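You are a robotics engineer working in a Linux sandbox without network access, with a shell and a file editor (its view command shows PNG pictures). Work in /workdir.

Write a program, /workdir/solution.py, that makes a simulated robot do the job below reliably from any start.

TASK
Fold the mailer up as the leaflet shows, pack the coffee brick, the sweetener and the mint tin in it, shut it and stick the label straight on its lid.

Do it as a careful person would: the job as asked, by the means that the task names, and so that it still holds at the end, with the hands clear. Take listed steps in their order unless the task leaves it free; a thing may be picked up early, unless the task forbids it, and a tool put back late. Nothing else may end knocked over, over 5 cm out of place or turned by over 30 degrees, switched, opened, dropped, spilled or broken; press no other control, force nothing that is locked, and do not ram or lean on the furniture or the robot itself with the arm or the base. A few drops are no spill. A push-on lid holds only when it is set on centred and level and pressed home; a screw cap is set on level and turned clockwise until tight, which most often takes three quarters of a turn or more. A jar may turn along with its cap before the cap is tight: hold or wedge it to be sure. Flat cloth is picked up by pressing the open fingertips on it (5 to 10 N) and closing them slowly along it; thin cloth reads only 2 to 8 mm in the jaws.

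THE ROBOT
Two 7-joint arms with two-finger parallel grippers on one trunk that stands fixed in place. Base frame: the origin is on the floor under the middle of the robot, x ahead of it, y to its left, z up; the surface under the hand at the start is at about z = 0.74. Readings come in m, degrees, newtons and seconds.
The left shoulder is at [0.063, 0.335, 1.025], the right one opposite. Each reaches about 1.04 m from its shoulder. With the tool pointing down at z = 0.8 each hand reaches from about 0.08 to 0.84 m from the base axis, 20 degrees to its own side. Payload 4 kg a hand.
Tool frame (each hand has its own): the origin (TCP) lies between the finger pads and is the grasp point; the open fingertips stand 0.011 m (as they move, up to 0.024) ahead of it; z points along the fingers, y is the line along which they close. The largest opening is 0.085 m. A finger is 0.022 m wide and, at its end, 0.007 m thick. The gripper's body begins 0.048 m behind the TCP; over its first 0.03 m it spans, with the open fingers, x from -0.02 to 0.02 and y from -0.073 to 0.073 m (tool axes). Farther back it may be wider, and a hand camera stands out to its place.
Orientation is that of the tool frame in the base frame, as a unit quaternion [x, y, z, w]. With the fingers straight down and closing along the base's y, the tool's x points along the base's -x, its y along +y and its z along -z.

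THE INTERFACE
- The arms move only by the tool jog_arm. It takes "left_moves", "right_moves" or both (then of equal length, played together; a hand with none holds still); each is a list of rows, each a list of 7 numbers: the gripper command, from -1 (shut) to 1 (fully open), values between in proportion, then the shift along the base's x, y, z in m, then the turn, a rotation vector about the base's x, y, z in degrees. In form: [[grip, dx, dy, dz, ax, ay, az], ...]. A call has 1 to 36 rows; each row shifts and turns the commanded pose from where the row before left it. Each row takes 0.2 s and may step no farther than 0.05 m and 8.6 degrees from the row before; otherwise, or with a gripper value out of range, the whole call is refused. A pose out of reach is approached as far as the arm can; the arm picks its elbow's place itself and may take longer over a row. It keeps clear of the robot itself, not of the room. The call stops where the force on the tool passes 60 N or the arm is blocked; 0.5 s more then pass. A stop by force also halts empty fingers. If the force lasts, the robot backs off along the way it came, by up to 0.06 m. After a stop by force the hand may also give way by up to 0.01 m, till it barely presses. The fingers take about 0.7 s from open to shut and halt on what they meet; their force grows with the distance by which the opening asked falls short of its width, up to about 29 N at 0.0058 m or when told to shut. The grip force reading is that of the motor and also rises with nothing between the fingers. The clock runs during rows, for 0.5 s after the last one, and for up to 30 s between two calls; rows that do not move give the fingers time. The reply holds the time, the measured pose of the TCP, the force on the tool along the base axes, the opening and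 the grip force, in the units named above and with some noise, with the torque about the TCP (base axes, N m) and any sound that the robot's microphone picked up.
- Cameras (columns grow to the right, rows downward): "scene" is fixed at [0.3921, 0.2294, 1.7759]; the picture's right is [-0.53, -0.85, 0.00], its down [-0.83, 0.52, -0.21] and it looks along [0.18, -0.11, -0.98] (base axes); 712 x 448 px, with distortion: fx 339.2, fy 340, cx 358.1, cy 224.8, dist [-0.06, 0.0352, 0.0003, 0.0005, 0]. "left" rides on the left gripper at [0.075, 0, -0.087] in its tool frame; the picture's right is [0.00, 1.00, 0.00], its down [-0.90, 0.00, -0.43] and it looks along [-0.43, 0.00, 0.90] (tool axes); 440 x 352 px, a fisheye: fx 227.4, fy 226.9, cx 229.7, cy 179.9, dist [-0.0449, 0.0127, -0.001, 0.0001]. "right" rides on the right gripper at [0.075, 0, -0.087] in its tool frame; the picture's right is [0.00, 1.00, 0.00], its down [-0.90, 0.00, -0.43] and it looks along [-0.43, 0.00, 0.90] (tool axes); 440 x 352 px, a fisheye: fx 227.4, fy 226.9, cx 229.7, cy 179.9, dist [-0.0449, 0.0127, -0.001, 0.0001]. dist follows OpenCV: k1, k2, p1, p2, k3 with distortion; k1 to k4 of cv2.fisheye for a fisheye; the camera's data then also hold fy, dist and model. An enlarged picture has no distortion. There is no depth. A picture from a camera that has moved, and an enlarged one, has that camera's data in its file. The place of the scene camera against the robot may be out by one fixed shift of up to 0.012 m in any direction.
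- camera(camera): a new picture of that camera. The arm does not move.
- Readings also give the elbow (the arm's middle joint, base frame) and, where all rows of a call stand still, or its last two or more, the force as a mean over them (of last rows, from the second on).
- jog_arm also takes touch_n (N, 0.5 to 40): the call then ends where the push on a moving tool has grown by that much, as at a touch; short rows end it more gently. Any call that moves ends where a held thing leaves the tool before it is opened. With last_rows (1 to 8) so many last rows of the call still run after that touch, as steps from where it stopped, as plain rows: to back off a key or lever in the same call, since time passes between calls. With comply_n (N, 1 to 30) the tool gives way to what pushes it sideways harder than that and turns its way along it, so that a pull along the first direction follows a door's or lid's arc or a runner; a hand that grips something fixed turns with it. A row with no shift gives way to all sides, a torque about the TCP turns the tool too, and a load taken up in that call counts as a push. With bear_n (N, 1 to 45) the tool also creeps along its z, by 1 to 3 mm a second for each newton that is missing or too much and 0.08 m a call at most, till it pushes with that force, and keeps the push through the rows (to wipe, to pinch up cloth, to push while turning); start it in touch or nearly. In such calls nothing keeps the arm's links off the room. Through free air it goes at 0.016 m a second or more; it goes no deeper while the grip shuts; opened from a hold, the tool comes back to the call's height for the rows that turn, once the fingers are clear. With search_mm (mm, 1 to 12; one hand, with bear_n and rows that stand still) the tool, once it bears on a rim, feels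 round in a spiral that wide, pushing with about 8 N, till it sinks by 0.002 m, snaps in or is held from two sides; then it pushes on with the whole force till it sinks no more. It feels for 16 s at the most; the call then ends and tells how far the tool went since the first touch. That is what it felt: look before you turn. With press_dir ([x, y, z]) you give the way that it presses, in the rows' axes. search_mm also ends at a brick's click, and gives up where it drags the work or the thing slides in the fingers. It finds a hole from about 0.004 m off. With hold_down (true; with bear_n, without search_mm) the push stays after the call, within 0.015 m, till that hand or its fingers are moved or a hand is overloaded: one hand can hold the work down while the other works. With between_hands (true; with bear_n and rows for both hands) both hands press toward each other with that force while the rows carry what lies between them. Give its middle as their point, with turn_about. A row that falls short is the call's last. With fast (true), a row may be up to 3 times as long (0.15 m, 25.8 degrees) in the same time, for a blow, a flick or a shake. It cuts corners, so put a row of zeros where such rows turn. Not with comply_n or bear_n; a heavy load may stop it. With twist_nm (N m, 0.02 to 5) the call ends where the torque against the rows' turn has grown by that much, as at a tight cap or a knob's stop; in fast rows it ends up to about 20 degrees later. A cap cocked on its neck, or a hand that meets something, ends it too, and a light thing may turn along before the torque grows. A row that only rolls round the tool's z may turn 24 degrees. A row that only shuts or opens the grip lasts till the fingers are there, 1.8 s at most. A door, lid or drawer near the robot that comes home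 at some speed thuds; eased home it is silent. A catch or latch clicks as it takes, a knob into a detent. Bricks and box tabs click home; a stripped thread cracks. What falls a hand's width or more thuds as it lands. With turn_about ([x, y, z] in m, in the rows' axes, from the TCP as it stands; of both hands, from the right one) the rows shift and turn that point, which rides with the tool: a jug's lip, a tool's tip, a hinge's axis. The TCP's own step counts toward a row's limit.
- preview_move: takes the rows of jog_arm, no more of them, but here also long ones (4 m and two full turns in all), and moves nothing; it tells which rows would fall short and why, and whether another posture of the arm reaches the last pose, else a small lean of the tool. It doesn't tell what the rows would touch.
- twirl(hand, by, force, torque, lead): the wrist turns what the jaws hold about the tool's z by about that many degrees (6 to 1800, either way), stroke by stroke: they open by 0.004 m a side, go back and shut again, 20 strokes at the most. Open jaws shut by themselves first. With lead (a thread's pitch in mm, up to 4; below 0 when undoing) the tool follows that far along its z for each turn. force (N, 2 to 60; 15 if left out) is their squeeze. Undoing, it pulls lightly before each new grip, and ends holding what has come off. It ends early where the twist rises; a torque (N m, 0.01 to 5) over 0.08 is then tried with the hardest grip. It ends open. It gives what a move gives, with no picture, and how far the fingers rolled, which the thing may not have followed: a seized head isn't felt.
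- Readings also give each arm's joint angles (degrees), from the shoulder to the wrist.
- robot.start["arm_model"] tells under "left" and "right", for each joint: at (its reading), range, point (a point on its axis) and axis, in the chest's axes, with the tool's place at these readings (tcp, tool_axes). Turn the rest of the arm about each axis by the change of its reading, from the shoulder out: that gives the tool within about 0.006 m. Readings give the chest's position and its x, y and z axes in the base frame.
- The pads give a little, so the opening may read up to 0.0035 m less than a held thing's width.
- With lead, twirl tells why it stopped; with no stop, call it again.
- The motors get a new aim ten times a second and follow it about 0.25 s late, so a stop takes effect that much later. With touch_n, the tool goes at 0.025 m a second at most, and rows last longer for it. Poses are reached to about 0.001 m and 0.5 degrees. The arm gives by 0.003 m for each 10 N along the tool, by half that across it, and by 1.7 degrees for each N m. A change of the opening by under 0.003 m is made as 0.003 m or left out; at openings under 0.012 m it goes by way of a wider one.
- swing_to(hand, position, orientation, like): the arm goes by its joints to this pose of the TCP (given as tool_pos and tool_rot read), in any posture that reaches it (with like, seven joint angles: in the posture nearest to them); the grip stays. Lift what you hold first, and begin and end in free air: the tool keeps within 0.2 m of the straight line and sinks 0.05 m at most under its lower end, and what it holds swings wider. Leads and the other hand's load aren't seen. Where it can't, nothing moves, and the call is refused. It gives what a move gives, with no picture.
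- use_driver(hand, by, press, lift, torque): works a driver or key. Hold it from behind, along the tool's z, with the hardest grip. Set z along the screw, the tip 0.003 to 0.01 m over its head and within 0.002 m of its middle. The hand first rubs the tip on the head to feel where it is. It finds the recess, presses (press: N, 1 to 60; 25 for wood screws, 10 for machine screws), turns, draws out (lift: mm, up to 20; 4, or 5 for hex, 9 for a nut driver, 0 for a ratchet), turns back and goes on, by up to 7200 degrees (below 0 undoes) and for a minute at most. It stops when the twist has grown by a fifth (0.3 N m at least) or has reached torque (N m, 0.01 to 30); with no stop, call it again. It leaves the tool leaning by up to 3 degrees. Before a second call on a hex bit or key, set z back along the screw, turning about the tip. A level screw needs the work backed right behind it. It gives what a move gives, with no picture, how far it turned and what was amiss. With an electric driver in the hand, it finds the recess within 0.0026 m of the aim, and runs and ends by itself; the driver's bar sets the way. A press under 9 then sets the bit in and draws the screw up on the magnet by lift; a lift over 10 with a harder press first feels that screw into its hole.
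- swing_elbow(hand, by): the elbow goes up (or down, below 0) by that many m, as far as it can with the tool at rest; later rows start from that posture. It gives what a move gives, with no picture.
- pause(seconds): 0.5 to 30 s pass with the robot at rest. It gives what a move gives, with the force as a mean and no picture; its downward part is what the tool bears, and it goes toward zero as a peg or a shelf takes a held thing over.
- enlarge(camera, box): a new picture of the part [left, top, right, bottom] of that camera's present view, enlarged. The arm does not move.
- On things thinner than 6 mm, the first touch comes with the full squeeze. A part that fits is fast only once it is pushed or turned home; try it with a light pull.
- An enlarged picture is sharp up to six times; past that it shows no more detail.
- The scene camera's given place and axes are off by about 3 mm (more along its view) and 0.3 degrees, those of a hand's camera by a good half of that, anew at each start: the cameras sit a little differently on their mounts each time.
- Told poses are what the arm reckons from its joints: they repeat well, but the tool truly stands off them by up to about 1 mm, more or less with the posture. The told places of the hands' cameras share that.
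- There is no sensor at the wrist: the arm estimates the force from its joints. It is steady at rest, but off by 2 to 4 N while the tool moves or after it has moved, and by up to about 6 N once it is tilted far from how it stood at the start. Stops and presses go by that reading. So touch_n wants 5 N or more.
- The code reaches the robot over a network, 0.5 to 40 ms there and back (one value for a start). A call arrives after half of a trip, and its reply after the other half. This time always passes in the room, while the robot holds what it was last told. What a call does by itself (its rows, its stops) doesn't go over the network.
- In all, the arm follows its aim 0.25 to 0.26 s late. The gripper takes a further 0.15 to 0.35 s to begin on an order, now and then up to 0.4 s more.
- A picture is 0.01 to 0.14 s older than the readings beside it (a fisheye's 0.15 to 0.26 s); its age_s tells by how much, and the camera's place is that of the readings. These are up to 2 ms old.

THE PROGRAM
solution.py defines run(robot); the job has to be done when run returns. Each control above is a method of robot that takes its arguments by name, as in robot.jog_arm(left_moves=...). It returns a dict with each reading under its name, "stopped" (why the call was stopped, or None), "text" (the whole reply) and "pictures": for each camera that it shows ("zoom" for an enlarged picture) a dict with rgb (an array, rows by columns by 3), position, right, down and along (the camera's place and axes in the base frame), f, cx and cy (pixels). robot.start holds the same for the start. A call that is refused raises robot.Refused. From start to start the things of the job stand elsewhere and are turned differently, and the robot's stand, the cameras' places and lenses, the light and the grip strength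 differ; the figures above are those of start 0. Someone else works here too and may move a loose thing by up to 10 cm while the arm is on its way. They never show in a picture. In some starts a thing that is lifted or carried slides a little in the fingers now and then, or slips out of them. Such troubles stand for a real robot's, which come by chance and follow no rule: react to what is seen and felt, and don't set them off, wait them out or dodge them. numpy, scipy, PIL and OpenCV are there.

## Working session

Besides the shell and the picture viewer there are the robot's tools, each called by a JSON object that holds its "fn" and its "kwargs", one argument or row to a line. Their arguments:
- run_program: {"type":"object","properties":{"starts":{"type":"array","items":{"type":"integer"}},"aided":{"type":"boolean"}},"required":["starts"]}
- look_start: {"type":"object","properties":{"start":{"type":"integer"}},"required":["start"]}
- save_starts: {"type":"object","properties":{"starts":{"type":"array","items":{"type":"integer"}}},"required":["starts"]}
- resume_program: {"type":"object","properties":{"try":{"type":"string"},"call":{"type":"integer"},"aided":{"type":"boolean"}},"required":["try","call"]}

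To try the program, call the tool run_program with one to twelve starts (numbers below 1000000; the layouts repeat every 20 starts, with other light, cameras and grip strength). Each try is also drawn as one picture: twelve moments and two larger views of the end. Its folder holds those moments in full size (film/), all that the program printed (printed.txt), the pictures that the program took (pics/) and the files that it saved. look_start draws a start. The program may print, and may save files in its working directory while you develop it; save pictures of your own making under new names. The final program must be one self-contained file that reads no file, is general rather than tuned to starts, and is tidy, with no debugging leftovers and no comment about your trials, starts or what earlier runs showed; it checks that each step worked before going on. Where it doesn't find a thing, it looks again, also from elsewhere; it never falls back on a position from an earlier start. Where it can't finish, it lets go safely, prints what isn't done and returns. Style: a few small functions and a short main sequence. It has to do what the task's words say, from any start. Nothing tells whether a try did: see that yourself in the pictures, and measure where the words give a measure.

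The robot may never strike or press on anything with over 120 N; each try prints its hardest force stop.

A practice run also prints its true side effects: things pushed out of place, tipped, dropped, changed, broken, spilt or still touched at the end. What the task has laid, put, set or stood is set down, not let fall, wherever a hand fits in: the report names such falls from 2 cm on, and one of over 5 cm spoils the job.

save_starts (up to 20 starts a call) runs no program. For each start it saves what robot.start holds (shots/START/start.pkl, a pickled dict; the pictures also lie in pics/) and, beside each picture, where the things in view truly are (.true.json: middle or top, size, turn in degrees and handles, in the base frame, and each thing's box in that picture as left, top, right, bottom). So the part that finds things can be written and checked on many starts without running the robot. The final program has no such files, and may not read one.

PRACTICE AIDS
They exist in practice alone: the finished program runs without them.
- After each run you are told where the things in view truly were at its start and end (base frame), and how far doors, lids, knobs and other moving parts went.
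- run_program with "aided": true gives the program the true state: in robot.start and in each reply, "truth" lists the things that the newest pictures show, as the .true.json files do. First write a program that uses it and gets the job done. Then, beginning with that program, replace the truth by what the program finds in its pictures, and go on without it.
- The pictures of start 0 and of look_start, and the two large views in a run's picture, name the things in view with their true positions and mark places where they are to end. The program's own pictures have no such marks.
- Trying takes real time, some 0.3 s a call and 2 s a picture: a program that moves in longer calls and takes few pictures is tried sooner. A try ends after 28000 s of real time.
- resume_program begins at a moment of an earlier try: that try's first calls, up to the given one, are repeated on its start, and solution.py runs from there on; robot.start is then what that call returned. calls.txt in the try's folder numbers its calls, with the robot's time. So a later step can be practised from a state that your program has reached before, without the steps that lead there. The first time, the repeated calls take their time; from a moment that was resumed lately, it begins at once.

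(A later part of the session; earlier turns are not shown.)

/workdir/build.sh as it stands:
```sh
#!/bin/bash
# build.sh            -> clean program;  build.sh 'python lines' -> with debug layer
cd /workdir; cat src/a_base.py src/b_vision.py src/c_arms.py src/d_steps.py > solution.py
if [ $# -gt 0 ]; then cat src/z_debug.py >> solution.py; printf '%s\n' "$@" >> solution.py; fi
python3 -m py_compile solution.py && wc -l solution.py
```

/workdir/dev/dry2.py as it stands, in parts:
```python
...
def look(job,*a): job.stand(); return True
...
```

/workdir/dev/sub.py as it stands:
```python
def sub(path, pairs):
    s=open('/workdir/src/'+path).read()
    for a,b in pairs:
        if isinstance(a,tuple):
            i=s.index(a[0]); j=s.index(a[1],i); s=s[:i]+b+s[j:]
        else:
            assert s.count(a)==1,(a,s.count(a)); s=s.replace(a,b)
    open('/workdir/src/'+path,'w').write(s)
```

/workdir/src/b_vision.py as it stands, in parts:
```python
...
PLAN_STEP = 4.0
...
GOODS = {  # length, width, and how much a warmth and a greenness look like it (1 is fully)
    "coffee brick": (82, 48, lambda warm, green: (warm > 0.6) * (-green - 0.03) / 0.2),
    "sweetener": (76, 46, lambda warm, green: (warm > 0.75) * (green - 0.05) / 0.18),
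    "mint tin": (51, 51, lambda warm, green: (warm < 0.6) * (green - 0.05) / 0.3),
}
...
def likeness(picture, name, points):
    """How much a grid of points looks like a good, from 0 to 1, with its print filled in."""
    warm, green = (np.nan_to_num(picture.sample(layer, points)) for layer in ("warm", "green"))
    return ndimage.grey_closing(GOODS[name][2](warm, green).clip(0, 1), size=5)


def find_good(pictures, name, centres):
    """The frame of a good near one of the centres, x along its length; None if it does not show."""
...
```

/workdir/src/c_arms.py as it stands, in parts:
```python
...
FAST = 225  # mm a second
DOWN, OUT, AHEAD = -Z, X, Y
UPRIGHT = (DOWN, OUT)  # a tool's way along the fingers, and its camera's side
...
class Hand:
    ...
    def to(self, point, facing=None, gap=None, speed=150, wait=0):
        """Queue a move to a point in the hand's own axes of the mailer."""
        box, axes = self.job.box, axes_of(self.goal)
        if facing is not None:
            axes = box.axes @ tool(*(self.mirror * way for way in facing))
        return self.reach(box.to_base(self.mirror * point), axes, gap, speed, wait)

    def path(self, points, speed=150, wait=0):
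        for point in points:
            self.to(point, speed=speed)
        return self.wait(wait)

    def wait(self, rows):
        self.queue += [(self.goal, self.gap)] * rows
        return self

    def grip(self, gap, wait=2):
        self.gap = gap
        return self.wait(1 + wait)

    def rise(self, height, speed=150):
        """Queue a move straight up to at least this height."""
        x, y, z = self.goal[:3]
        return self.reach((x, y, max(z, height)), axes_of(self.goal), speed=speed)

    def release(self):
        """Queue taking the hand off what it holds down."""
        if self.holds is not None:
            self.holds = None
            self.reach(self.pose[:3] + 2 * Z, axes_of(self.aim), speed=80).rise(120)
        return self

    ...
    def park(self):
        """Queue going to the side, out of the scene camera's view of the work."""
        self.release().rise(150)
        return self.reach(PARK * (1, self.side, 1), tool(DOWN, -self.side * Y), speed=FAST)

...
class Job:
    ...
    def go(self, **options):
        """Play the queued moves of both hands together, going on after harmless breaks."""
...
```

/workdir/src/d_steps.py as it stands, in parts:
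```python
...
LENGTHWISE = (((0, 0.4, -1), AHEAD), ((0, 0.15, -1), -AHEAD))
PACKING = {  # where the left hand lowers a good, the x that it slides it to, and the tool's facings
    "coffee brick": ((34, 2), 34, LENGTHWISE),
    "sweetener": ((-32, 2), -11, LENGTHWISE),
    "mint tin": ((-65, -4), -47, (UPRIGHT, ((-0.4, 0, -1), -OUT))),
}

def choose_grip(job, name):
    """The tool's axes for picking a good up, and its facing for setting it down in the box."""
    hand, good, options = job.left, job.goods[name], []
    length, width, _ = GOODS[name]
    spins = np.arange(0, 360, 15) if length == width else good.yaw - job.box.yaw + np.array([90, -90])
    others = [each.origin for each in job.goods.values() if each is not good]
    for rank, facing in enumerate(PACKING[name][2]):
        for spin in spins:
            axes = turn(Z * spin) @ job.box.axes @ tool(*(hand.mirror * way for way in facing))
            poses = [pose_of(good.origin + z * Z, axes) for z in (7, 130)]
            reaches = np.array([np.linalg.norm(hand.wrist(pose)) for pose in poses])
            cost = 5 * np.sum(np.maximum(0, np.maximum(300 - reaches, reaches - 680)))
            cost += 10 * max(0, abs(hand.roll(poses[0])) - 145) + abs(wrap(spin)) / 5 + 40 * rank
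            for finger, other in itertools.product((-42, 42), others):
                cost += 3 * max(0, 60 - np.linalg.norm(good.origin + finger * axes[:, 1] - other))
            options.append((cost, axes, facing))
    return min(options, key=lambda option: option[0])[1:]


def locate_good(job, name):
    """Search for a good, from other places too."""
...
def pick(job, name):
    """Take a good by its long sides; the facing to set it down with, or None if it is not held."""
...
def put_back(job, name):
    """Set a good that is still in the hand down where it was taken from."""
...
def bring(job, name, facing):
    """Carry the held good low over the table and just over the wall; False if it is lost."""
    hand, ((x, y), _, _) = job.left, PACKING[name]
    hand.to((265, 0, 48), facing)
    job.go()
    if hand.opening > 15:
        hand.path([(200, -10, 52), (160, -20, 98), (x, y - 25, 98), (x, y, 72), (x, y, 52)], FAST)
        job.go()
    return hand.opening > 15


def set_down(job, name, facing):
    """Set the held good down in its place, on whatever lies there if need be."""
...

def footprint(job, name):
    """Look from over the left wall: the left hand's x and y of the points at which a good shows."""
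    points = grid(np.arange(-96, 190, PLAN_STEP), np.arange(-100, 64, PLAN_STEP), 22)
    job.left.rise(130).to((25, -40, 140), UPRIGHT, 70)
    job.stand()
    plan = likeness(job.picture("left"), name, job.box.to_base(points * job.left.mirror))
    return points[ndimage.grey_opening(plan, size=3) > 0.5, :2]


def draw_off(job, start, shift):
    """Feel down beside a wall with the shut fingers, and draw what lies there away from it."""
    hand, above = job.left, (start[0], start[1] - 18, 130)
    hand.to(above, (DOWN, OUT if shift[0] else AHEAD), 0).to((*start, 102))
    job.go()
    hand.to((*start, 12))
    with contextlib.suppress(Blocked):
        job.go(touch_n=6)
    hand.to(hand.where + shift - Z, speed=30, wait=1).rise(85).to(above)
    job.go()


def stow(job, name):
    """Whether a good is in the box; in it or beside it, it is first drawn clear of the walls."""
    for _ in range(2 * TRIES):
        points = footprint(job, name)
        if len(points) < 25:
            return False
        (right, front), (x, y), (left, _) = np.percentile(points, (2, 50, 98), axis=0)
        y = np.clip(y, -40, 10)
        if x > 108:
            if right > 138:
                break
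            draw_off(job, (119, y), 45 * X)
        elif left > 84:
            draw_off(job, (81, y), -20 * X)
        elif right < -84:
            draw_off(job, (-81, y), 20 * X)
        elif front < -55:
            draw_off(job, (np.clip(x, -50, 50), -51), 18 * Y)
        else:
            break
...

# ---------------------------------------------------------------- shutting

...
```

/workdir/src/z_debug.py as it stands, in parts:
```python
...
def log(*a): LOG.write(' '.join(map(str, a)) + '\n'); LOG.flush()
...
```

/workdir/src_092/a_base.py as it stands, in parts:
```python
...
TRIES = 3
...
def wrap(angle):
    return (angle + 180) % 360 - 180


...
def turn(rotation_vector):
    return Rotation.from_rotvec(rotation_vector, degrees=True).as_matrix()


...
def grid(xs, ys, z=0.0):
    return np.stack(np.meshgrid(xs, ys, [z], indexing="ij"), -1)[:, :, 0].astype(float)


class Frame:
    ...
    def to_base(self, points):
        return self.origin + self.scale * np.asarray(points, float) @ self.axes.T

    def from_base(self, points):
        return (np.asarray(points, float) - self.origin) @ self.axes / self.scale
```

{"fn": "resume_program", "kwargs": {
  "try": "092_start47",
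  "call": 164,
  "aided": true
}}

```text
start 47: the program ran to its end; ended at 501 s after 52 calls; force stops 1, the hardest at 60 N; side effects: none; picture: runs/093_start47/film.png
truly, at the start (base frame, m): mailer middle [0.43, 0.059, 0.741], turned -118.0 degrees; coffee brick middle [0.428, 0.335, 0.751], turned -3.0 degrees; mailer inside top [0.433, 0.057, 0.743], turned -118.0 degrees; sweetener middle [0.67, 0.26, 0.75], turned 130.0 degrees; mint tin middle [0.305, 0.292, 0.75], turned -102.0 degrees; label middle [0.606, -0.357, 0.815], turned -65.0 degrees; mailer right lid wing middle [0.551, -0.141, 0.741], turned to 0.0 degrees (shut 90.0, open 0.0); mailer right back ear middle [0.456, -0.103, 0.741], turned to 0.0 degrees (shut 90.0, open 0.0); mailer lid middle [0.606, -0.036, 0.741], turned to -0.0 degrees (shut 90.0, open 0.0); mailer back wall middle [0.519, 0.011, 0.741], turned to -0.0 degrees (shut 90.0, open 0.0); mailer tuck flap middle [0.691, -0.082, 0.741], turned to -0.0 degrees (shut 90.0, open 0.0); mailer right outer wall middle [0.364, -0.063, 0.741], turned to 0.0 degrees (shut 90.0, open 0.0); mailer right wall top middle [0.346, -0.096, 0.741], turned to 0.0 degrees (shut 90.0, open 0.0); mailer right inner wall middle [0.329, -0.129, 0.741], turned to 0.0 degrees (shut 90.0, open 0.0); label feeder middle [0.638, -0.343, 0.777], turned -65.0 degrees; mailer left front ear middle [0.404, 0.221, 0.741], turned to -0.0 degrees (shut 90.0, open 0.0)
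truly, at the end (base frame, m): mailer middle [0.476, -0.016, 0.741], turned -88.0 degrees; coffee brick middle [0.477, 0.03, 0.754], turned 178.0 degrees; mailer inside top [0.48, -0.016, 0.743], turned -88.0 degrees; sweetener middle [0.48, -0.017, 0.753], turned 178.0 degrees; mint tin middle [0.475, -0.065, 0.753], turned -73.0 degrees; label middle [0.606, -0.357, 0.815], turned -65.0 degrees; mailer lid middle [0.545, -0.013, 0.875], turned to -1.5 degrees (shut 90.0, open 0.0); mailer tuck flap middle [0.539, -0.013, 0.97], turned to 17.1 degrees (shut 90.0, open 0.0); mailer left wall top middle [0.472, 0.084, 0.81], turned to 92.4 degrees (shut 90.0, open 0.0); mailer front wall middle [0.41, -0.019, 0.776], turned to 89.8 degrees (shut 90.0, open 0.0); mailer left lid wing middle [0.541, 0.105, 0.876], turned to -1.3 degrees (shut 90.0, open 0.0); mailer left inner wall middle [0.472, 0.08, 0.776], turned to 87.0 degrees (shut 90.0, open 0.0); mailer left outer wall middle [0.472, 0.087, 0.776], turned to 89.6 degrees (shut 90.0, open 0.0); mailer right wall top middle [0.481, -0.116, 0.81], turned to 91.4 degrees (shut 90.0, open 0.0); mailer back wall middle [0.543, -0.013, 0.776], turned to 89.7 degrees (shut 90.0, open 0.0); mailer right front ear middle [0.444, -0.118, 0.775], turned to 89.6 degrees (shut 90.0, open 0.0)
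truly, parts that move: mailer right lid wing turns from 90 (shut) to 0 (open) degrees: 0 at the start, 0 to 0.2 on the way, 0.1 at the end; mailer right back ear turns from 90 (shut) to 0 (open) degrees: 0 at the start, -25.5 to 107.7 on the way, 89.6 at the end; mailer lid turns from 90 (shut) to 0 (open) degrees: -0 at the start, -1.5 to 6 on the way, -1.5 at the end; mailer back wall turns from 90 (shut) to 0 (open) degrees: -0 at the start, -0.1 to 148.3 on the way, 89.7 at the end; mailer tuck flap turns from 90 (shut) to 0 (open) degrees: -0 at the start, -9.4 to 96.7 on the way, 17.1 at the end; mailer right outer wall turns from 90 (shut) to 0 (open) degrees: 0 at the start, 0 to 90.4 on the way, 89.6 at the end; mailer right wall top turns from 90 (shut) to 0 (open) degrees: 0 at the start, 0 to 94.1 on the way, 91.4 at the end; mailer right inner wall turns from 90 (shut) to 0 (open) degrees: 0 at the start, 0 to 121.9 on the way, 88 at the end
```

```bash
cd /workdir; cat runs/093_start47/log.txt | grep -v "SHORT: row 1$" | sed 's/ j[-0-9,]*//g' | cut -c1-150
```

```text
== 19 pack coffee brick #164 t=396
    . #165 t=400 l 280,-39,146 e0,1,-4 F-1,-1,-1 o80.0 | r 363,-59,284 e-2,6,14 F-0,-1,1 o0.0
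  look1 #169 t=403 480,-20,-87 err 1.9,0.7,-0.5 q=1.25 lbe=90 lfe=90 liw=87 low=90 lwt=93 tf=22
  good coffee brick 430,337 err 2.5,1.9,-1.0
  good sweetener 659,266 err -11.0,5.9,0.0
  good mint tin 309,293 err 4.0,0.9,80.0
    . #172 t=409 l 359,-34,130 e0,-1,0 F-1,0,-2 o80.0
  good coffee brick 429,335 err 1.0,0.4,4.0
    . #174 t=414 l 358,-35,49 e0,-0,1 F-1,0,-0 o49.2
    . #175 t=419 l 265,-2,48 e-0,-2,0 F-0,1,-2 o49.2
    . #176 t=422 l 34,0,52 e-0,-2,0 F0,-1,-1 o49.2
    . #177 t=423 l 34,0,25 e-0,-2,0 F0,0,-2 o49.2
    . #178 t=424 l 34,1,11 e-0,-1,2 F1,-0,3 o49.2
    . #179 t=427 l 34,-35,131 e0,-2,1 F-1,-0,-1 o54.8
    . #180 t=435 l 24,-41,140 e-1,-1,-0 F-1,0,-2 o70.1
   MOVED coffee brick 428,335,751 -> 478,14,754 180.0 0
  footprint #181 coffee brick 191 8,-40 28,4 44,40 box err 1.9,0.7,-0.5 true 34,-0,14 180.0 0
== 20 pack sweetener #181 t=435
    . #182 t=437 l 279,-42,151 e-1,-2,1 F-1,0,0 o80.0 | r 356,-96,270 e0,0,-0 F1,-0,1 o0.0
  look2 #185 t=437 480,-20,-87 err 1.9,0.7,-0.4 q=1.29 fw=91 liw=87 low=90 lwt=93 tf=20
  good sweetener 659,264 err -11.0,4.4,-1.0
  good mint tin 309,294 err 4.0,2.4,-85.0
    . #188 t=445 l 275,192,130 e-1,-0,0 F-0,-1,0 o80.0
  good sweetener 669,259 err -1.0,-1.1,0.0
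    . #191 t=450 l 269,201,48 e-1,-1,0 F1,-1,-0 o45.1
    . #192 t=453 l 263,-0,49 e-2,-0,1 F-2,0,-1 o45.1
    . #193 t=456 l -33,2,53 e-1,-0,1 F-1,-1,0 o45.1
    . #194 t=457 l -32,2,26 e0,-0,1 F-2,1,-1 o45.1
    . #195 t=459 l -17,3,17 e-6,1,8 F-5,-0,11 o45.1
    . #196 t=462 l -18,-34,131 e-1,-1,1 F-0,-1,-0 o51.2
    . #197 t=466 l 24,-40,141 e-1,-0,1 F-1,0,-1 o70.1
   MOVED sweetener 670,260,750 -> 482,-36,753 -177.0 0
  footprint #199 sweetener 269 -40,-36 -16,4 12,40 box err 0.9,-3.3,-0.4 true -16,1,13 -177.0 0
== 21 pack mint tin #199 t=468
    . #200 t=471 l 280,-40,151 e-0,-0,1 F-1,-1,0 o80.0 | r 355,-96,270 e-0,0,0 F2,0,1 o0.0
  look3 #203 t=471 480,-16,-87 err 1.5,0.7,-0.2 q=1.25 fw=91 liw=87 low=90 lwt=93 tf=20
  good mint tin 309,294 err 4.0,2.4,5.0
    . #206 t=479 l 319,-158,131 e-0,-1,1 F-1,-2,-2 o80.0
  good mint tin 309,294 err 4.0,2.4,-71.0
    . #208 t=484 l 319,-157,49 e1,-1,1 F-0,-2,0 o50.8
    . #209 t=485 l 265,-1,49 e-0,-1,1 F-0,-3,-1 o50.8
    . #210 t=488 l -65,-4,53 e-0,-0,1 F-1,-0,-0 o50.8
    . #211 t=489 l -64,-5,25 e1,-1,0 F-1,0,0 o50.8
    . #212 t=491 l -47,-5,11 e-0,-1,2 F-2,1,2 o50.8
    . #213 t=493 l -46,-41,131 e1,-2,1 F-2,-1,-1 o57.1
    . #214 t=499 l 25,-42,142 e-0,-2,2 F-0,-0,1 o70.3
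   MOVED sweetener 482,-36,753 -> 480,-17,753 178.0 0
   MOVED mint tin 305,292,750 -> 475,-65,753 -73.0 0
  footprint #216 mint tin 102 -64,-28 -44,-6 -28,16 box err 4.5,-0.3,0.8 true -48,-8,13 -73.0 0
END t=501
```

```bash
cd /workdir && cat > dev/drop.py <<'E'
_bring = bring
def bring(job, name, facing):
    if not DROP.get(name): return _bring(job, name, facing)
    x, y = DROP[name].pop(0); hand = job.left
    hand.to((265, 0, 48), facing).path([(200, -10, 52), (160, -20, 98), (x, y, 98)], FAST).wait(1).grip(70)
    job.go(); log('  test drop', name, x, y)
    hand.grip(0)
    (x, y), _, _ = PACKING[name]
    hand.path([(x, y - 25, 98), (x, y, 72), (x, y, 52)], FAST); job.go()
    return False
E
./build.sh "RESUME,FIRST,LAST='/workdir/runs/092_start47/state%02d.pkl',19,21" "$(cat dev/drop.py)" "DROP={'coffee brick':[(112,-21),(70,-23)],'sweetener':[(100,-21)],'mint tin':[(88,-22)]}"
```

```text
1614 solution.py
```

{"fn": "resume_program", "kwargs": {
  "try": "092_start47",
  "call": 164,
  "aided": true
}}

```text
start 47: the program ran to its end; ended at 600 s after 107 calls; force stops 0; side effects: parcel coffee was dropped, not set down; coffee brick was let fall 9 cm into its place; picture: runs/094_start47/film.png
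truly, at the start (base frame, m): mailer middle [0.43, 0.059, 0.741], turned -118.0 degrees; coffee brick middle [0.428, 0.335, 0.751], turned -3.0 degrees; mailer inside top [0.433, 0.057, 0.743], turned -118.0 degrees; sweetener middle [0.67, 0.26, 0.75], turned 130.0 degrees; mint tin middle [0.305, 0.292, 0.75], turned -102.0 degrees; label middle [0.606, -0.357, 0.815], turned -65.0 degrees; mailer right lid wing middle [0.551, -0.141, 0.741], turned to 0.0 degrees (shut 90.0, open 0.0); mailer right back ear middle [0.456, -0.103, 0.741], turned to 0.0 degrees (shut 90.0, open 0.0); mailer lid middle [0.606, -0.036, 0.741], turned to -0.0 degrees (shut 90.0, open 0.0); mailer back wall middle [0.519, 0.011, 0.741], turned to -0.0 degrees (shut 90.0, open 0.0); mailer tuck flap middle [0.691, -0.082, 0.741], turned to -0.0 degrees (shut 90.0, open 0.0); mailer right outer wall middle [0.364, -0.063, 0.741], turned to 0.0 degrees (shut 90.0, open 0.0); mailer right wall top middle [0.346, -0.096, 0.741], turned to 0.0 degrees (shut 90.0, open 0.0); mailer right inner wall middle [0.329, -0.129, 0.741], turned to 0.0 degrees (shut 90.0, open 0.0); label feeder middle [0.638, -0.343, 0.777], turned -65.0 degrees; mailer left front ear middle [0.404, 0.221, 0.741], turned to -0.0 degrees (shut 90.0, open 0.0)
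truly, at the end (base frame, m): mailer middle [0.489, -0.009, 0.741], turned -81.0 degrees; coffee brick middle [0.467, 0.033, 0.754], turned -171.0 degrees; mailer inside top [0.493, -0.009, 0.743], turned -81.0 degrees; sweetener middle [0.456, 0.068, 0.787], turned -171.0 degrees; mint tin middle [0.473, -0.062, 0.753], turned -69.0 degrees; label middle [0.606, -0.357, 0.815], turned -65.0 degrees; mailer left wall top middle [0.473, 0.089, 0.81], turned to 92.5 degrees (shut 90.0, open 0.0); mailer lid middle [0.558, 0.002, 0.875], turned to -1.3 degrees (shut 90.0, open 0.0); mailer front wall middle [0.424, -0.02, 0.776], turned to 90.6 degrees (shut 90.0, open 0.0); mailer tuck flap middle [0.554, 0.001, 0.971], turned to 13.6 degrees (shut 90.0, open 0.0); mailer left lid wing middle [0.539, 0.118, 0.876], turned to -1.2 degrees (shut 90.0, open 0.0); mailer left inner wall middle [0.473, 0.086, 0.776], turned to 86.9 degrees (shut 90.0, open 0.0); mailer left outer wall middle [0.472, 0.093, 0.776], turned to 89.6 degrees (shut 90.0, open 0.0); mailer right wall top middle [0.505, -0.108, 0.81], turned to 91.6 degrees (shut 90.0, open 0.0); mailer back wall middle [0.555, 0.001, 0.776], turned to 89.3 degrees (shut 90.0, open 0.0); mailer right inner wall middle [0.505, -0.105, 0.776], turned to 87.8 degrees (shut 90.0, open 0.0)
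truly, parts that move: mailer right lid wing turns from 90 (shut) to 0 (open) degrees: 0 at the start, 0 to 0.1 on the way, 0.1 at the end; mailer right back ear turns from 90 (shut) to 0 (open) degrees: 0 at the start, 0 to 89.6 on the way, 89.6 at the end; mailer lid turns from 90 (shut) to 0 (open) degrees: -0 at the start, -1.5 to -0 on the way, -1.3 at the end; mailer back wall turns from 90 (shut) to 0 (open) degrees: -0 at the start, -0 to 90.7 on the way, 89.3 at the end; mailer tuck flap turns from 90 (shut) to 0 (open) degrees: -0 at the start, -0 to 22.3 on the way, 13.6 at the end; mailer right outer wall turns from 90 (shut) to 0 (open) degrees: 0 at the start, 0 to 89.6 on the way, 89.6 at the end; mailer right wall top turns from 90 (shut) to 0 (open) degrees: 0 at the start, 0 to 91.8 on the way, 91.6 at the end; mailer right inner wall turns from 90 (shut) to 0 (open) degrees: 0 at the start, 0 to 87.8 on the way, 87.8 at the end
```

```bash
cd /workdir; cat runs/094_start47/log.txt | grep -v "SHORT: row 1$\|  good\|swing" | sed 's/ j[-0-9,]*//g' | cut -c1-130
```

```text
== 19 pack coffee brick #164 t=396
    . #165 t=400 l 280,-39,145 e0,1,-5 F-1,-2,-1 o80.0 | r 363,-60,284 e-2,5,14 F-0,-1,2 o0.0
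  look1 #169 t=403 480,-20,-88 err 1.8,0.7,-0.6 q=1.21 bw=90 fw=91 liw=87 low=90 lwt=93 tf=22
    . #172 t=410 l 359,-35,129 e0,-1,-1 F-2,-2,-1 o80.0
    . #174 t=414 l 358,-36,48 e0,-1,-0 F-1,1,-1 o48.4
    . #175 t=422 l 111,-21,98 e-1,0,-0 F-1,-0,0 o70.1
  test drop coffee brick 112 -21
    . #176 t=425 l 34,2,52 e-0,-0,0 F-2,1,-0 o0.0
    . #178 t=434 l 25,-39,140 e-0,1,0 F-0,0,0 o70.8
   MOVED coffee brick 428,335,751 -> 430,168,751 -139.0 180
  footprint #179 coffee brick 144 151,-81 176,-48 188,-8 box err 1.8,0.7,-0.6 true 190,-42,11 -139.0 180
  FAILED
    . #180 t=437 l 25,-39,291 e0,1,1 F-1,0,-1 o70.8
    . #181 t=438 r 354,-89,290 e-0,1,-0 F0,0,1 o0.0
    . #182 t=441 l 404,-62,271 e1,1,1 F0,-1,-0 o70.8
    . #184 t=446 r 356,-95,270 e-0,0,-0 F-0,2,2 o0.0
  look2 #188 t=448 480,-21,-88 err 1.9,0.3,-0.5 q=1.57 row=90 rwt=92
== 19 pack coffee brick #188 t=448
    . #189 t=451 l 279,-40,151 e-1,0,1 F1,-1,-1 o80.8 | r 355,-95,271 e-0,0,1 F2,1,2 o0.0
  look3 #192 t=451 480,-21,-87 err 1.8,-0.1,-0.5 q=1.21 fw=91 liw=87 low=90 lwt=93 tf=21
    . #193 t=454 l 24,-40,140 e-1,0,0 F-1,-1,-2 o70.8
  footprint #195 coffee brick 134 152,-80 176,-48 188,-8 box err 1.8,-0.1,-0.5 true 191,-41,11 -139.0 180
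    . #198 t=461 l 174,-51,131 e-1,-1,1 F-0,1,-1 o80.8
    . #200 t=466 l 191,-41,49 e-1,-0,1 F-1,-1,-2 o49.2
    . #201 t=470 l 69,-23,98 e-1,0,0 F-0,-1,2 o69.6
  test drop coffee brick 70 -23
    . #202 t=473 l 33,1,53 e-1,-1,1 F-1,-1,1 o0.0
    . #203 t=477 l 25,-39,141 e-0,1,1 F-1,-2,0 o70.8
   MOVED coffee brick 430,168,751 -> 453,22,754 -178.0 180
  footprint #204 coffee brick 265 20,-64 44,-24 68,16 box err 1.8,-0.1,-0.5 true 44,-25,14 -178.0 180
    . #205 t=481 l 43,-51,102 e-1,0,0 F1,1,-1 o0.0
   STOP #206 stopped in row 3 (left hand): the force on the tool changed by as much as was asked; the commanded pose now li
    . #207 t=487 l 44,-69,130 e0,-0,0 F-1,-0,-1 o0.0
    . #208 t=490 l 25,-40,140 e-0,0,0 F-1,1,-2 o70.1
  footprint #209 coffee brick 258 20,-52 44,-14 68,24 box err 1.8,-0.1,-0.5 true 45,-16,14 -178.0 180
== 20 pack sweetener #209 t=490
    . #210 t=493 l 280,-40,150 e0,-0,0 F-1,-0,-0 o80.0 | r 355,-96,270 e-0,-0,0 F1,-1,1 o0.0
  look4 #213 t=493 479,-21,-87 err 1.4,0.3,-0.5 q=1.25 fw=91 liw=87 low=90 lwt=93 tf=21
    . #216 t=500 l 266,202,130 e-0,1,0 F-1,-0,-0 o80.0
    . #219 t=506 l 272,201,48 e-1,0,0 F-0,-1,-1 o45.1
    . #220 t=512 l 100,-21,98 e0,0,0 F-1,-0,1 o70.1
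  test drop sweetener 100 -21
    . #221 t=515 l -33,2,52 e-1,0,0 F-0,-1,0 o0.0
    . #222 t=519 l 26,-39,140 e1,1,0 F-2,2,-0 o70.1
   MOVED sweetener 670,260,750 -> 455,77,822 -178.0 2
  footprint #224 sweetener 350 64,-64 88,-12 112,44 box err 1.4,0.3,-0.5 true 99,-20,82 -178.0 2
    . #225 t=524 l 82,-12,102 e1,0,0 F-0,-1,1 o0.0
   STOP #226 stopped in row 1 (left hand): the force on the tool changed by as much as was asked; the commanded pose now li
    . #227 t=527 l 83,-30,130 e2,-0,0 F-1,-1,-1 o0.0
    . #228 t=529 l 26,-40,140 e1,-0,0 F0,-0,-0 o70.3
   MOVED coffee brick 462,23,754 -> 460,38,754 -178.0 180
   MOVED sweetener 455,77,822 -> 454,73,787 -177.0 80
  footprint #229 sweetener 167 88,-60 100,-12 112,36 box err 2.4,-13.7,-0.5 true 95,-21,47 -177.0 80
    . #230 t=531 l 81,-12,103 e0,-0,1 F-0,-1,1 o0.0
   STOP #231 stopped in row 2 (left hand): the force on the tool changed by as much as was asked; the commanded pose now li
    . #232 t=535 l 82,-30,130 e1,-0,0 F-1,-1,1 o0.0
    . #233 t=536 l 26,-39,140 e1,1,0 F0,-0,0 o70.8
  footprint #234 sweetener 166 88,-60 100,-12 112,35 box err 2.4,-13.7,-0.5 true 95,-21,47 -177.0 81
    . #235 t=538 l 81,-11,102 e0,1,0 F-2,-2,-0 o0.0
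   STOP #236 stopped in row 2 (left hand): the force on the tool changed by as much as was asked; the commanded pose now li
    . #237 t=542 l 81,-30,130 e0,0,0 F0,-1,0 o0.0
    . #238 t=543 l 25,-40,140 e-0,0,0 F-3,0,0 o70.8
  footprint #239 sweetener 165 88,-60 100,-12 112,32 box err 2.4,-13.7,-0.5 true 95,-21,47 -177.0 81
    . #240 t=545 l 81,-12,102 e-0,0,0 F-2,-1,-0 o0.0
   STOP #241 stopped in row 2 (left hand): the force on the tool changed by as much as was asked; the commanded pose now li
    . #242 t=549 l 82,-31,130 e1,-1,0 F-1,-0,-0 o0.0
    . #243 t=550 l 26,-40,140 e1,0,-0 F-1,-2,-0 o63.6
  footprint #244 sweetener 172 84,-60 98,-12 112,36 box err 2.4,-13.7,-0.5 true 95,-21,47 -177.0 80
    . #245 t=552 l 82,-12,102 e1,0,-0 F-1,-0,1 o0.0
   STOP #246 stopped in row 2 (left hand): the force on the tool changed by as much as was asked; the commanded pose now li
    . #247 t=557 l 81,-31,130 e0,-1,0 F1,-2,-1 o0.0
    . #248 t=558 l 25,-40,141 e-0,-0,1 F-2,-0,0 o70.1
  footprint #249 sweetener 173 88,-64 100,-16 112,32 box err 2.4,-13.7,-0.5 true 95,-21,47 -177.0 81
    . #250 t=560 l 81,-16,102 e0,-0,-0 F-1,-2,1 o0.0
   STOP #251 stopped in row 2 (left hand): the force on the tool changed by as much as was asked; the commanded pose now li
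    . #252 t=564 l 81,-35,130 e0,-1,0 F-1,-1,0 o0.0
== 21 pack mint tin #252 t=564
    . #253 t=566 l 280,-40,150 e0,-0,0 F-1,-0,-1 o80.4 | r 355,-95,270 e-0,0,0 F1,-1,2 o0.0
  look5 #256 t=566 478,-6,-87 err 1.3,1.1,0.1 q=1.32 bw=90 fw=91 liw=87 low=90 lwt=92 tf=21
    . #259 t=574 l 309,-153,130 e0,-0,-0 F-1,-1,0 o80.4
    . #261 t=578 l 310,-153,48 e1,-0,0 F0,-2,-2 o50.4
    . #262 t=582 l 88,-23,98 e-0,-1,-0 F-1,-1,1 o70.1
  test drop mint tin 88 -22
    . #263 t=585 l -65,-4,52 e0,-0,0 F-2,-1,-2 o0.0
    . #264 t=592 l 26,-40,140 e1,0,-0 F-1,-1,-0 o70.3
   MOVED mint tin 305,292,750 -> 454,63,822 -71.0 0
  footprint #266 mint tin 243 24,-40 56,-12 88,20 box err -10.7,3.1,-5.9 true 70,-21,82 -71.0 0
    . #267 t=595 l 82,-12,102 e1,0,0 F-0,0,-0 o0.0
   STOP #268 stopped in row 1 (left hand): the force on the tool changed by as much as was asked; the commanded pose now li
    . #269 t=598 l 81,-30,130 e-0,-0,0 F-1,1,-1 o0.0
    . #270 t=600 l 25,-41,140 e0,-1,0 F1,-1,-1 o66.5
   MOVED mint tin 454,63,822 -> 473,-62,753 -69.0 0
  footprint #271 mint tin 96 -68,-28 -48,-8 -28,12 box err -10.7,3.1,-5.9 true -56,-8,13 -69.0 0
END t=600
```

```bash
cd /workdir && python3 - <<'E'
exec(open('dev/sub.py').read())
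sub('d_steps.py',[
(('    "coffee brick": ((34, 2)','def choose_grip'),'''    "coffee brick": ((-34, 2), -34, LENGTHWISE),
    "sweetener": ((32, 2), 11, LENGTHWISE),
    "mint tin": ((65, -4), 47, (UPRIGHT, ((0.4, 0, -1), OUT))),
}


'''),
("""        hand.path([(200, -10, 52), (160, -20, 98), (x, y - 25, 98), (x, y, 72), (x, y, 52)], FAST)
""","""        hand.path([(200, -10, 52), (160, -20, 98), (x, y - 25, 98)], FAST, wait=1)
        hand.path([(x, y, 72), (x, y, 52)], FAST)
"""),
(("def footprint(job","# ---------------------------------------------------------------- shutting"),'''def footprint(job, name):
    """Look from over the left wall: the left hand's x and y of the points at which a good shows."""
    points = grid(np.arange(-96, 190, PLAN_STEP), np.arange(-100, 64, PLAN_STEP), 22)
    job.left.rise(115).to((25, -48, 115), UPRIGHT, 70)
    job.look()
    plan = likeness(job.pictures[1], name, job.box.to_base(points * job.left.mirror))
    return points[ndimage.grey_opening(plan, size=3) > 0.5, :2]


def draw_off(job, start, shift):
    """Feel down beside a wall with the shut fingers, and draw what lies there away from it."""
    hand, (x, y) = job.left, start
    hand.to((x, -55, 115), (DOWN, OUT if shift[0] else AHEAD), 0)
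    if shift[0] < 0:  # over the wall's top, where a good may have stayed
        hand.path([(150, y, 115), (150, y, 80)]).to((x, y, 80), speed=60)
    hand.to((x, y, 80), wait=1)
    job.go()
    hand.to((x, y, 12))
    with contextlib.suppress(Blocked):
        job.go(touch_n=6)
    hand.to(hand.where + shift - Z, speed=30, wait=1).rise(85)
    job.go()


def stow(job, name):
    """Whether a good is in the box; in it or beside it, it is first drawn clear of the walls."""
    for _ in range(2 * TRIES):
        points = footprint(job, name)
        if len(points) < 25:
            return False
        (right, _), (x, y), (left, _) = np.percentile(points, (2, 50, 98), axis=0)
        if x > 108 and right < 138:
            draw_off(job, (119, max(y, -45)), 50 * X)
        elif x > 108:
            break
        elif left > 84 or x > max(40, PACKING[name][0][0]):
            draw_off(job, (min(81, left - 12), y), -30 * X)
        elif right < -84:
            draw_off(job, (-81, y), 20 * X)
        elif y < -15:
            draw_off(job, (np.clip(x, -50, 50), y - 12), 22 * Y)
        else:
            break
    return x <= 108


def reseat(job, name):
    """Take up a good that has fallen into the box and set it in its place, if the fingers fit round it."""
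    hand, (length, width, _), facing = job.left, GOODS[name], PACKING[name][2][0]
    floor = job.box.to_base(grid(np.arange(-70, 71, 10), np.arange(-40, 41, 10)))
    if (good := find_good(job.pictures[1:2], name, floor)) is None:
        return
    spin = wrap(2 * (good.yaw - job.box.yaw - 90)) / 2 if length > width else 0
    if abs(spin) > 35:
        return
    x, y, _ = job.box.from_base(good.origin) * hand.mirror
    hand.to((x, y - 30, 115), [turn(-spin * Z) @ way for way in facing], width + 12).to((x, y, 60))
    job.go()
    hand.to((x, y, 9))
    with contextlib.suppress(Blocked):
        job.go(touch_n=10)
    hand.grip(0).rise(45, 100)
    job.go()
    if hand.opening > 15:
        set_down(job, name, facing)


def pack(job, name):
    """Put a good in the box, beside those that are in."""
    job.right.park()
    job.left.release().rise(130).to((280, -40, 150), UPRIGHT, 80, FAST)
    job.look()
    if name in job.lifted and stow(job, name):
        reseat(job, name)
    else:
        locate_good(job, name)
        try:
            if not (facing := pick(job, name)):
                return False
            job.lifted.add(name)
            if not bring(job, name, facing):
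                return False
            set_down(job, name, facing)
        except Blocked:
            put_back(job, name)
            raise
    if not stow(job, name):
        return False
    job.packed.add(name)
    del job.goods[name]
    return True


'''),
])
E
sed -i 's/hand.path(\[(x, y - 25, 98), (x, y, 72), (x, y, 52)\], FAST); job.go()/hand.path([(x, y - 25, 98), (x, y, 72), (x, y, 52)], FAST); job.go()/' dev/drop.py
cat dev/dd.sh; grep -n "reseat\|in_box\|packed\|find_good\|footprint\|stow" dev/dry2.py
```

```text
#!/bin/bash
cd /workdir; export OMP_NUM_THREADS=1 OPENBLAS_NUM_THREADS=1
python3 dev/dry2.py 0 1 2 3 4 5 6 7 8 9 > /tmp/d1 2>&1 &
python3 dev/dry2.py 10 11 12 13 14 15 16 17 18 19 > /tmp/d2 2>&1; wait
cat /tmp/d1 /tmp/d2 | sed 's/swing:take_label[^ ]*//; s/swing:lay_label[^ ]*//; s/fold_ears/fe/g; s/roll_inner_wall/roll/g; s/place_for_side/pfs/g; s/swing://g; s/fold_wing/fw/g' | paste - - | sed 's/[ \t]\+/ /g' | cut -d' ' -f${1:-1-} | cut -c1-240
55:    G=dict(globals()); table_depth=lambda p:(near,far); search_label=lambda *a:TF(T['label']); search_card=lambda *a:TF(T['mailer']); find_good=lambda p,n,a:TF(T[n])
```

```bash
cd /workdir && sed -n 45,100p dev/dry2.py | cut -c1-260
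```

```text
    def swing_to(s,hand,position,orientation,like):
        A=s.arm[hand]; old=A.q; R=Rotation.from_quat(orientation).as_matrix(); A.q=min((A.solve(np.array(position),R,np.radians(np.add(like,d)),iters=40,like=np.radians(like),k=.2) for d in ([0]*7,[30,-20,0,25,-30,-10,0])),key=lambda r:r[1]+np.linalg.norm(r[0]
        if V: print('    swing',np.degrees(old).round(),np.degrees(A.q).round())
        s.upd(hand,np.array(position),Rotation.from_quat(orientation).as_matrix()); s.t[s.step]=s.t.get(s.step,0)+10; return dict(s.r,stopped=None)
def look(job,*a): job.stand(); return True
Job.look=Job.glance=look; Job.sees_past=lambda *a:True; Job.picture=lambda *a:None; Job.close_up=lambda *a:None
calibrate=lambda j:None; fit_edges=lambda p,l,e,f:(f,99)
for s in map(int,sys.argv[1:]) if sys.argv[1:] else range(20):
    st=pickle.load(open(f'/workdir/shots/{s}/start.pkl','rb')); T=truth(s); rb=Fake(st); job=rb.job=Job(rb); job.pictures=[type('P',(),dict(sample=lambda s,l,p:1-p[...,2]/86))()]*3
    near,far=table_depth(job.scene); table_depth_=table_depth
    G=dict(globals()); table_depth=lambda p:(near,far); search_label=lambda *a:TF(T['label']); search_card=lambda *a:TF(T['mailer']); find_good=lambda p,n,a:TF(T[n])
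    o='%2d'%s
    for pl,step,*a in plan(job):
        rb.step=step.__name__+''.join('.'+getattr(x,'name',x)[0] for x in a); b=job.box
        attempt(job,pl,step,*a)
        if step.__name__.startswith(('slide','place')) and 'label' not in rb.step:
            area=RIGHT_AREA+RIGHT_ROOM if rb.step.endswith('.r') else LEFT_AREA+LEFT_ROOM if rb.step.endswith('.l') else BLANK_AREA if 'lid' not in rb.step else [(-105,105,-70,70)]
            o+=' %.0f,%.0f(c%.0f)'%(job.box.x,job.box.y,crowding(job,job.box,area))
    notes=[]
    for k,v in rb.stat.items():
        v=np.array(v); n=''
        if v[:,7].max()>3 or v[:,8].max()>2: n+=' SHORT%.0f,%.0f'%(v[:,7].max(),v[:,8].max())
        if v[:,1].min()<-3: n+=' j2=%.0f'%v[:,1].min()
        if v[:,5].min()<(30 if 'wing' in k[0] else -80): n+=' j6=%.0f'%v[:,5].min()
        if abs(v[:,2]).max()>90: n+=' j3=%.0f'%abs(v[:,2]).max()
        if n: notes.append('%s/%s%s;'%(*k,n))
    print(o,'t=%.0f'%sum(rb.t.values()),'elb',getattr(rb,'ne',0),*rb.ev,'\n   ',*notes)
    table_depth=table_depth_
```

```bash
cd /workdir && python3 - <<'E'
s=open('dev/dry2.py').read()
s=s.replace("calibrate=lambda j:None;","def footprint(job,name):\n    job.left.rise(115).to((25,-48,115),UPRIGHT,70); job.look(); return np.zeros((30,2))\ncalibrate=lambda j:None;")
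open('dev/dry2.py','w').write(s)
E
time dev/dd.sh 1,8-; ./build.sh "RESUME,FIRST,LAST='/workdir/runs/092_start47/state%02d.pkl',19,21" "$(cat dev/drop.py)" "DROP={'coffee brick':[(100,-21)],'sweetener':[(88,-21)],'mint tin':[(135,-22),(80,-26)]}"
```

```text
 t=533 elb 10 fe.l/r:170 fw.l/l j6=28; fw.r/r j6=27;
 t=550 elb 10 fe.l/r:170 pack.c/l:174 fw.r/r j6=27;
 t=522 elb 9 fw.l/l j6=28; fw.r/r j6=29;
 t=537 elb 6 pack.c/l:174 fw.l/l j6=30; fw.r/r j6=27;
 t=663 elb 14 slide_blank/l:29 slide_blank/r:43 slide_blank/l:13 slide_blank/r:22 pfs.l/r:175 slide_blank/l SHORT12,5; fw.l/l j6=29; fw.r/r j6=27;
 t=554 elb 11 pfs.l/r:174 pack.c/l:173 fw.l/l j6=30; fw.r/r j6=26;
 t=549 elb 12 pfs.l/r:175 fw.l/l j6=29; fw.r/r j6=25;
 t=561 elb 11 pfs.l/r:175 pack.c/l:174 fw.l/l j6=27; fw.r/r j6=27;
 t=554 elb 15 pfs.l/r:175 fw.l/l j6=28; fw.r/r j6=27;
 t=590 elb 13 slide_blank/l:0 slide_blank/r:16 slide_blank/l SHORT9,3; slide_blank/r j2=-6; raise_lid/r SHORT3,1; fw.l/l j6=30; fw.r/r j6=25;
10 elb 11 pfs.l/r:175 fw.r/r j6=27;
11 elb 13 pfs.l/r:175 fw.l/l j6=28; fw.r/r j6=26;
12 elb 9 fe.l/r:170 pack.c/l:175 fw.l/l j6=27; fw.r/r j6=27;
13 elb 9 pfs.l/r:175 pack.c/l:174 fw.l/l j6=30; fw.r/r j6=26;
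14 elb 14 pfs.l/r:175 fw.l/l j6=29; fw.r/r j6=27;
15 elb 15 pfs.l/r:175 pack.c/l:173 fw.l/l j6=28; fw.r/r j6=26;
16 elb 11 pfs.l/r:174 fw.r/r j6=26;
17 elb 7 fw.l/l j6=29; fw.r/r j6=27;
18 elb 10 pfs.l/r:175 fw.l/l j6=29; fw.r/r j6=26;
19 elb 13 pfs.l/r:175 raise_lid/r j2=-4; fw.l/l j6=28; fw.r/r j6=27;
1641 solution.py
real	2m38.576s
user	4m52.506s
sys	0m1.237s
```

{"fn": "resume_program", "kwargs": {
  "try": "092_start47",
  "call": 164,
  "aided": true
}}

```text
start 47: the program ran to its end; ended at 877 s after 324 calls; force stops 0; side effects: parcel sweetener was dropped, not set down; sweetener was let fall 7 cm into its place; picture: runs/095_start47/film.png
truly, at the start (base frame, m): mailer middle [0.43, 0.059, 0.741], turned -118.0 degrees; coffee brick middle [0.428, 0.335, 0.751], turned -3.0 degrees; mailer inside top [0.433, 0.057, 0.743], turned -118.0 degrees; sweetener middle [0.67, 0.26, 0.75], turned 130.0 degrees; mint tin middle [0.305, 0.292, 0.75], turned -102.0 degrees; label middle [0.606, -0.357, 0.815], turned -65.0 degrees; mailer right lid wing middle [0.551, -0.141, 0.741], turned to 0.0 degrees (shut 90.0, open 0.0); mailer right back ear middle [0.456, -0.103, 0.741], turned to 0.0 degrees (shut 90.0, open 0.0); mailer lid middle [0.606, -0.036, 0.741], turned to -0.0 degrees (shut 90.0, open 0.0); mailer back wall middle [0.519, 0.011, 0.741], turned to -0.0 degrees (shut 90.0, open 0.0); mailer tuck flap middle [0.691, -0.082, 0.741], turned to -0.0 degrees (shut 90.0, open 0.0); mailer right outer wall middle [0.364, -0.063, 0.741], turned to 0.0 degrees (shut 90.0, open 0.0); mailer right wall top middle [0.346, -0.096, 0.741], turned to 0.0 degrees (shut 90.0, open 0.0); mailer right inner wall middle [0.329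, -0.129, 0.741], turned to 0.0 degrees (shut 90.0, open 0.0); label feeder middle [0.638, -0.343, 0.777], turned -65.0 degrees; mailer left front ear middle [0.404, 0.221, 0.741], turned to -0.0 degrees (shut 90.0, open 0.0)
truly, at the end (base frame, m): mailer middle [0.676, -0.089, 0.741], turned -146.0 degrees; coffee brick middle [0.639, -0.105, 0.767], turned 122.0 degrees; mailer inside top [0.678, -0.093, 0.743], turned -146.0 degrees; sweetener middle [0.693, -0.046, 0.753], turned 124.0 degrees; mint tin middle [0.305, 0.292, 0.75], turned -102.0 degrees; label middle [0.606, -0.357, 0.815], turned -65.0 degrees; purple coffee capsule middle [0.395, -0.47, 0.762], turned -90.0 degrees; green coffee capsule middle [0.48, -0.47, 0.762], turned -23.0 degrees; mailer right lid wing middle [0.618, -0.214, 0.876], turned to 0.1 degrees (shut 90.0, open 0.0); green coffee capsule middle [0.395, -0.555, 0.762], turned 71.0 degrees; purple coffee capsule middle [0.48, -0.555, 0.762], turned 4.0 degrees; label feeder middle [0.638, -0.343, 0.777], turned -65.0 degrees; pod tier middle [0.61, -0.5, 0.755], turned -90.0 degrees; mailer right wall top middle [0.593, -0.146, 0.81], turned to 91.5 degrees (shut 90.0, open 0.0); spacer sleeve middle [0.405, -0.64, 0.756], turned -90.0 degrees; mailer right outer wall middle [0.59, -0.148, 0.776], turned to 89.6 degrees (shut 90.0, open 0.0)
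truly, parts that move: mailer right lid wing turns from 90 (shut) to 0 (open) degrees: 0 at the start, 0 to 0.1 on the way, 0.1 at the end; mailer right back ear turns from 90 (shut) to 0 (open) degrees: 0 at the start, 0 to 89.6 on the way, 89.6 at the end; mailer lid turns from 90 (shut) to 0 (open) degrees: -0 at the start, -2.3 to -0 on the way, -1.5 at the end; mailer back wall turns from 90 (shut) to 0 (open) degrees: -0 at the start, -0 to 90.7 on the way, 89.2 at the end; mailer tuck flap turns from 90 (shut) to 0 (open) degrees: -0 at the start, -0 to 22.5 on the way, 15.5 at the end; mailer right outer wall turns from 90 (shut) to 0 (open) degrees: 0 at the start, 0 to 89.6 on the way, 89.6 at the end; mailer right wall top turns from 90 (shut) to 0 (open) degrees: 0 at the start, 0 to 91.8 on the way, 91.5 at the end; mailer right inner wall turns from 90 (shut) to 0 (open) degrees: 0 at the start, 0 to 87.9 on the way, 87.9 at the end
```

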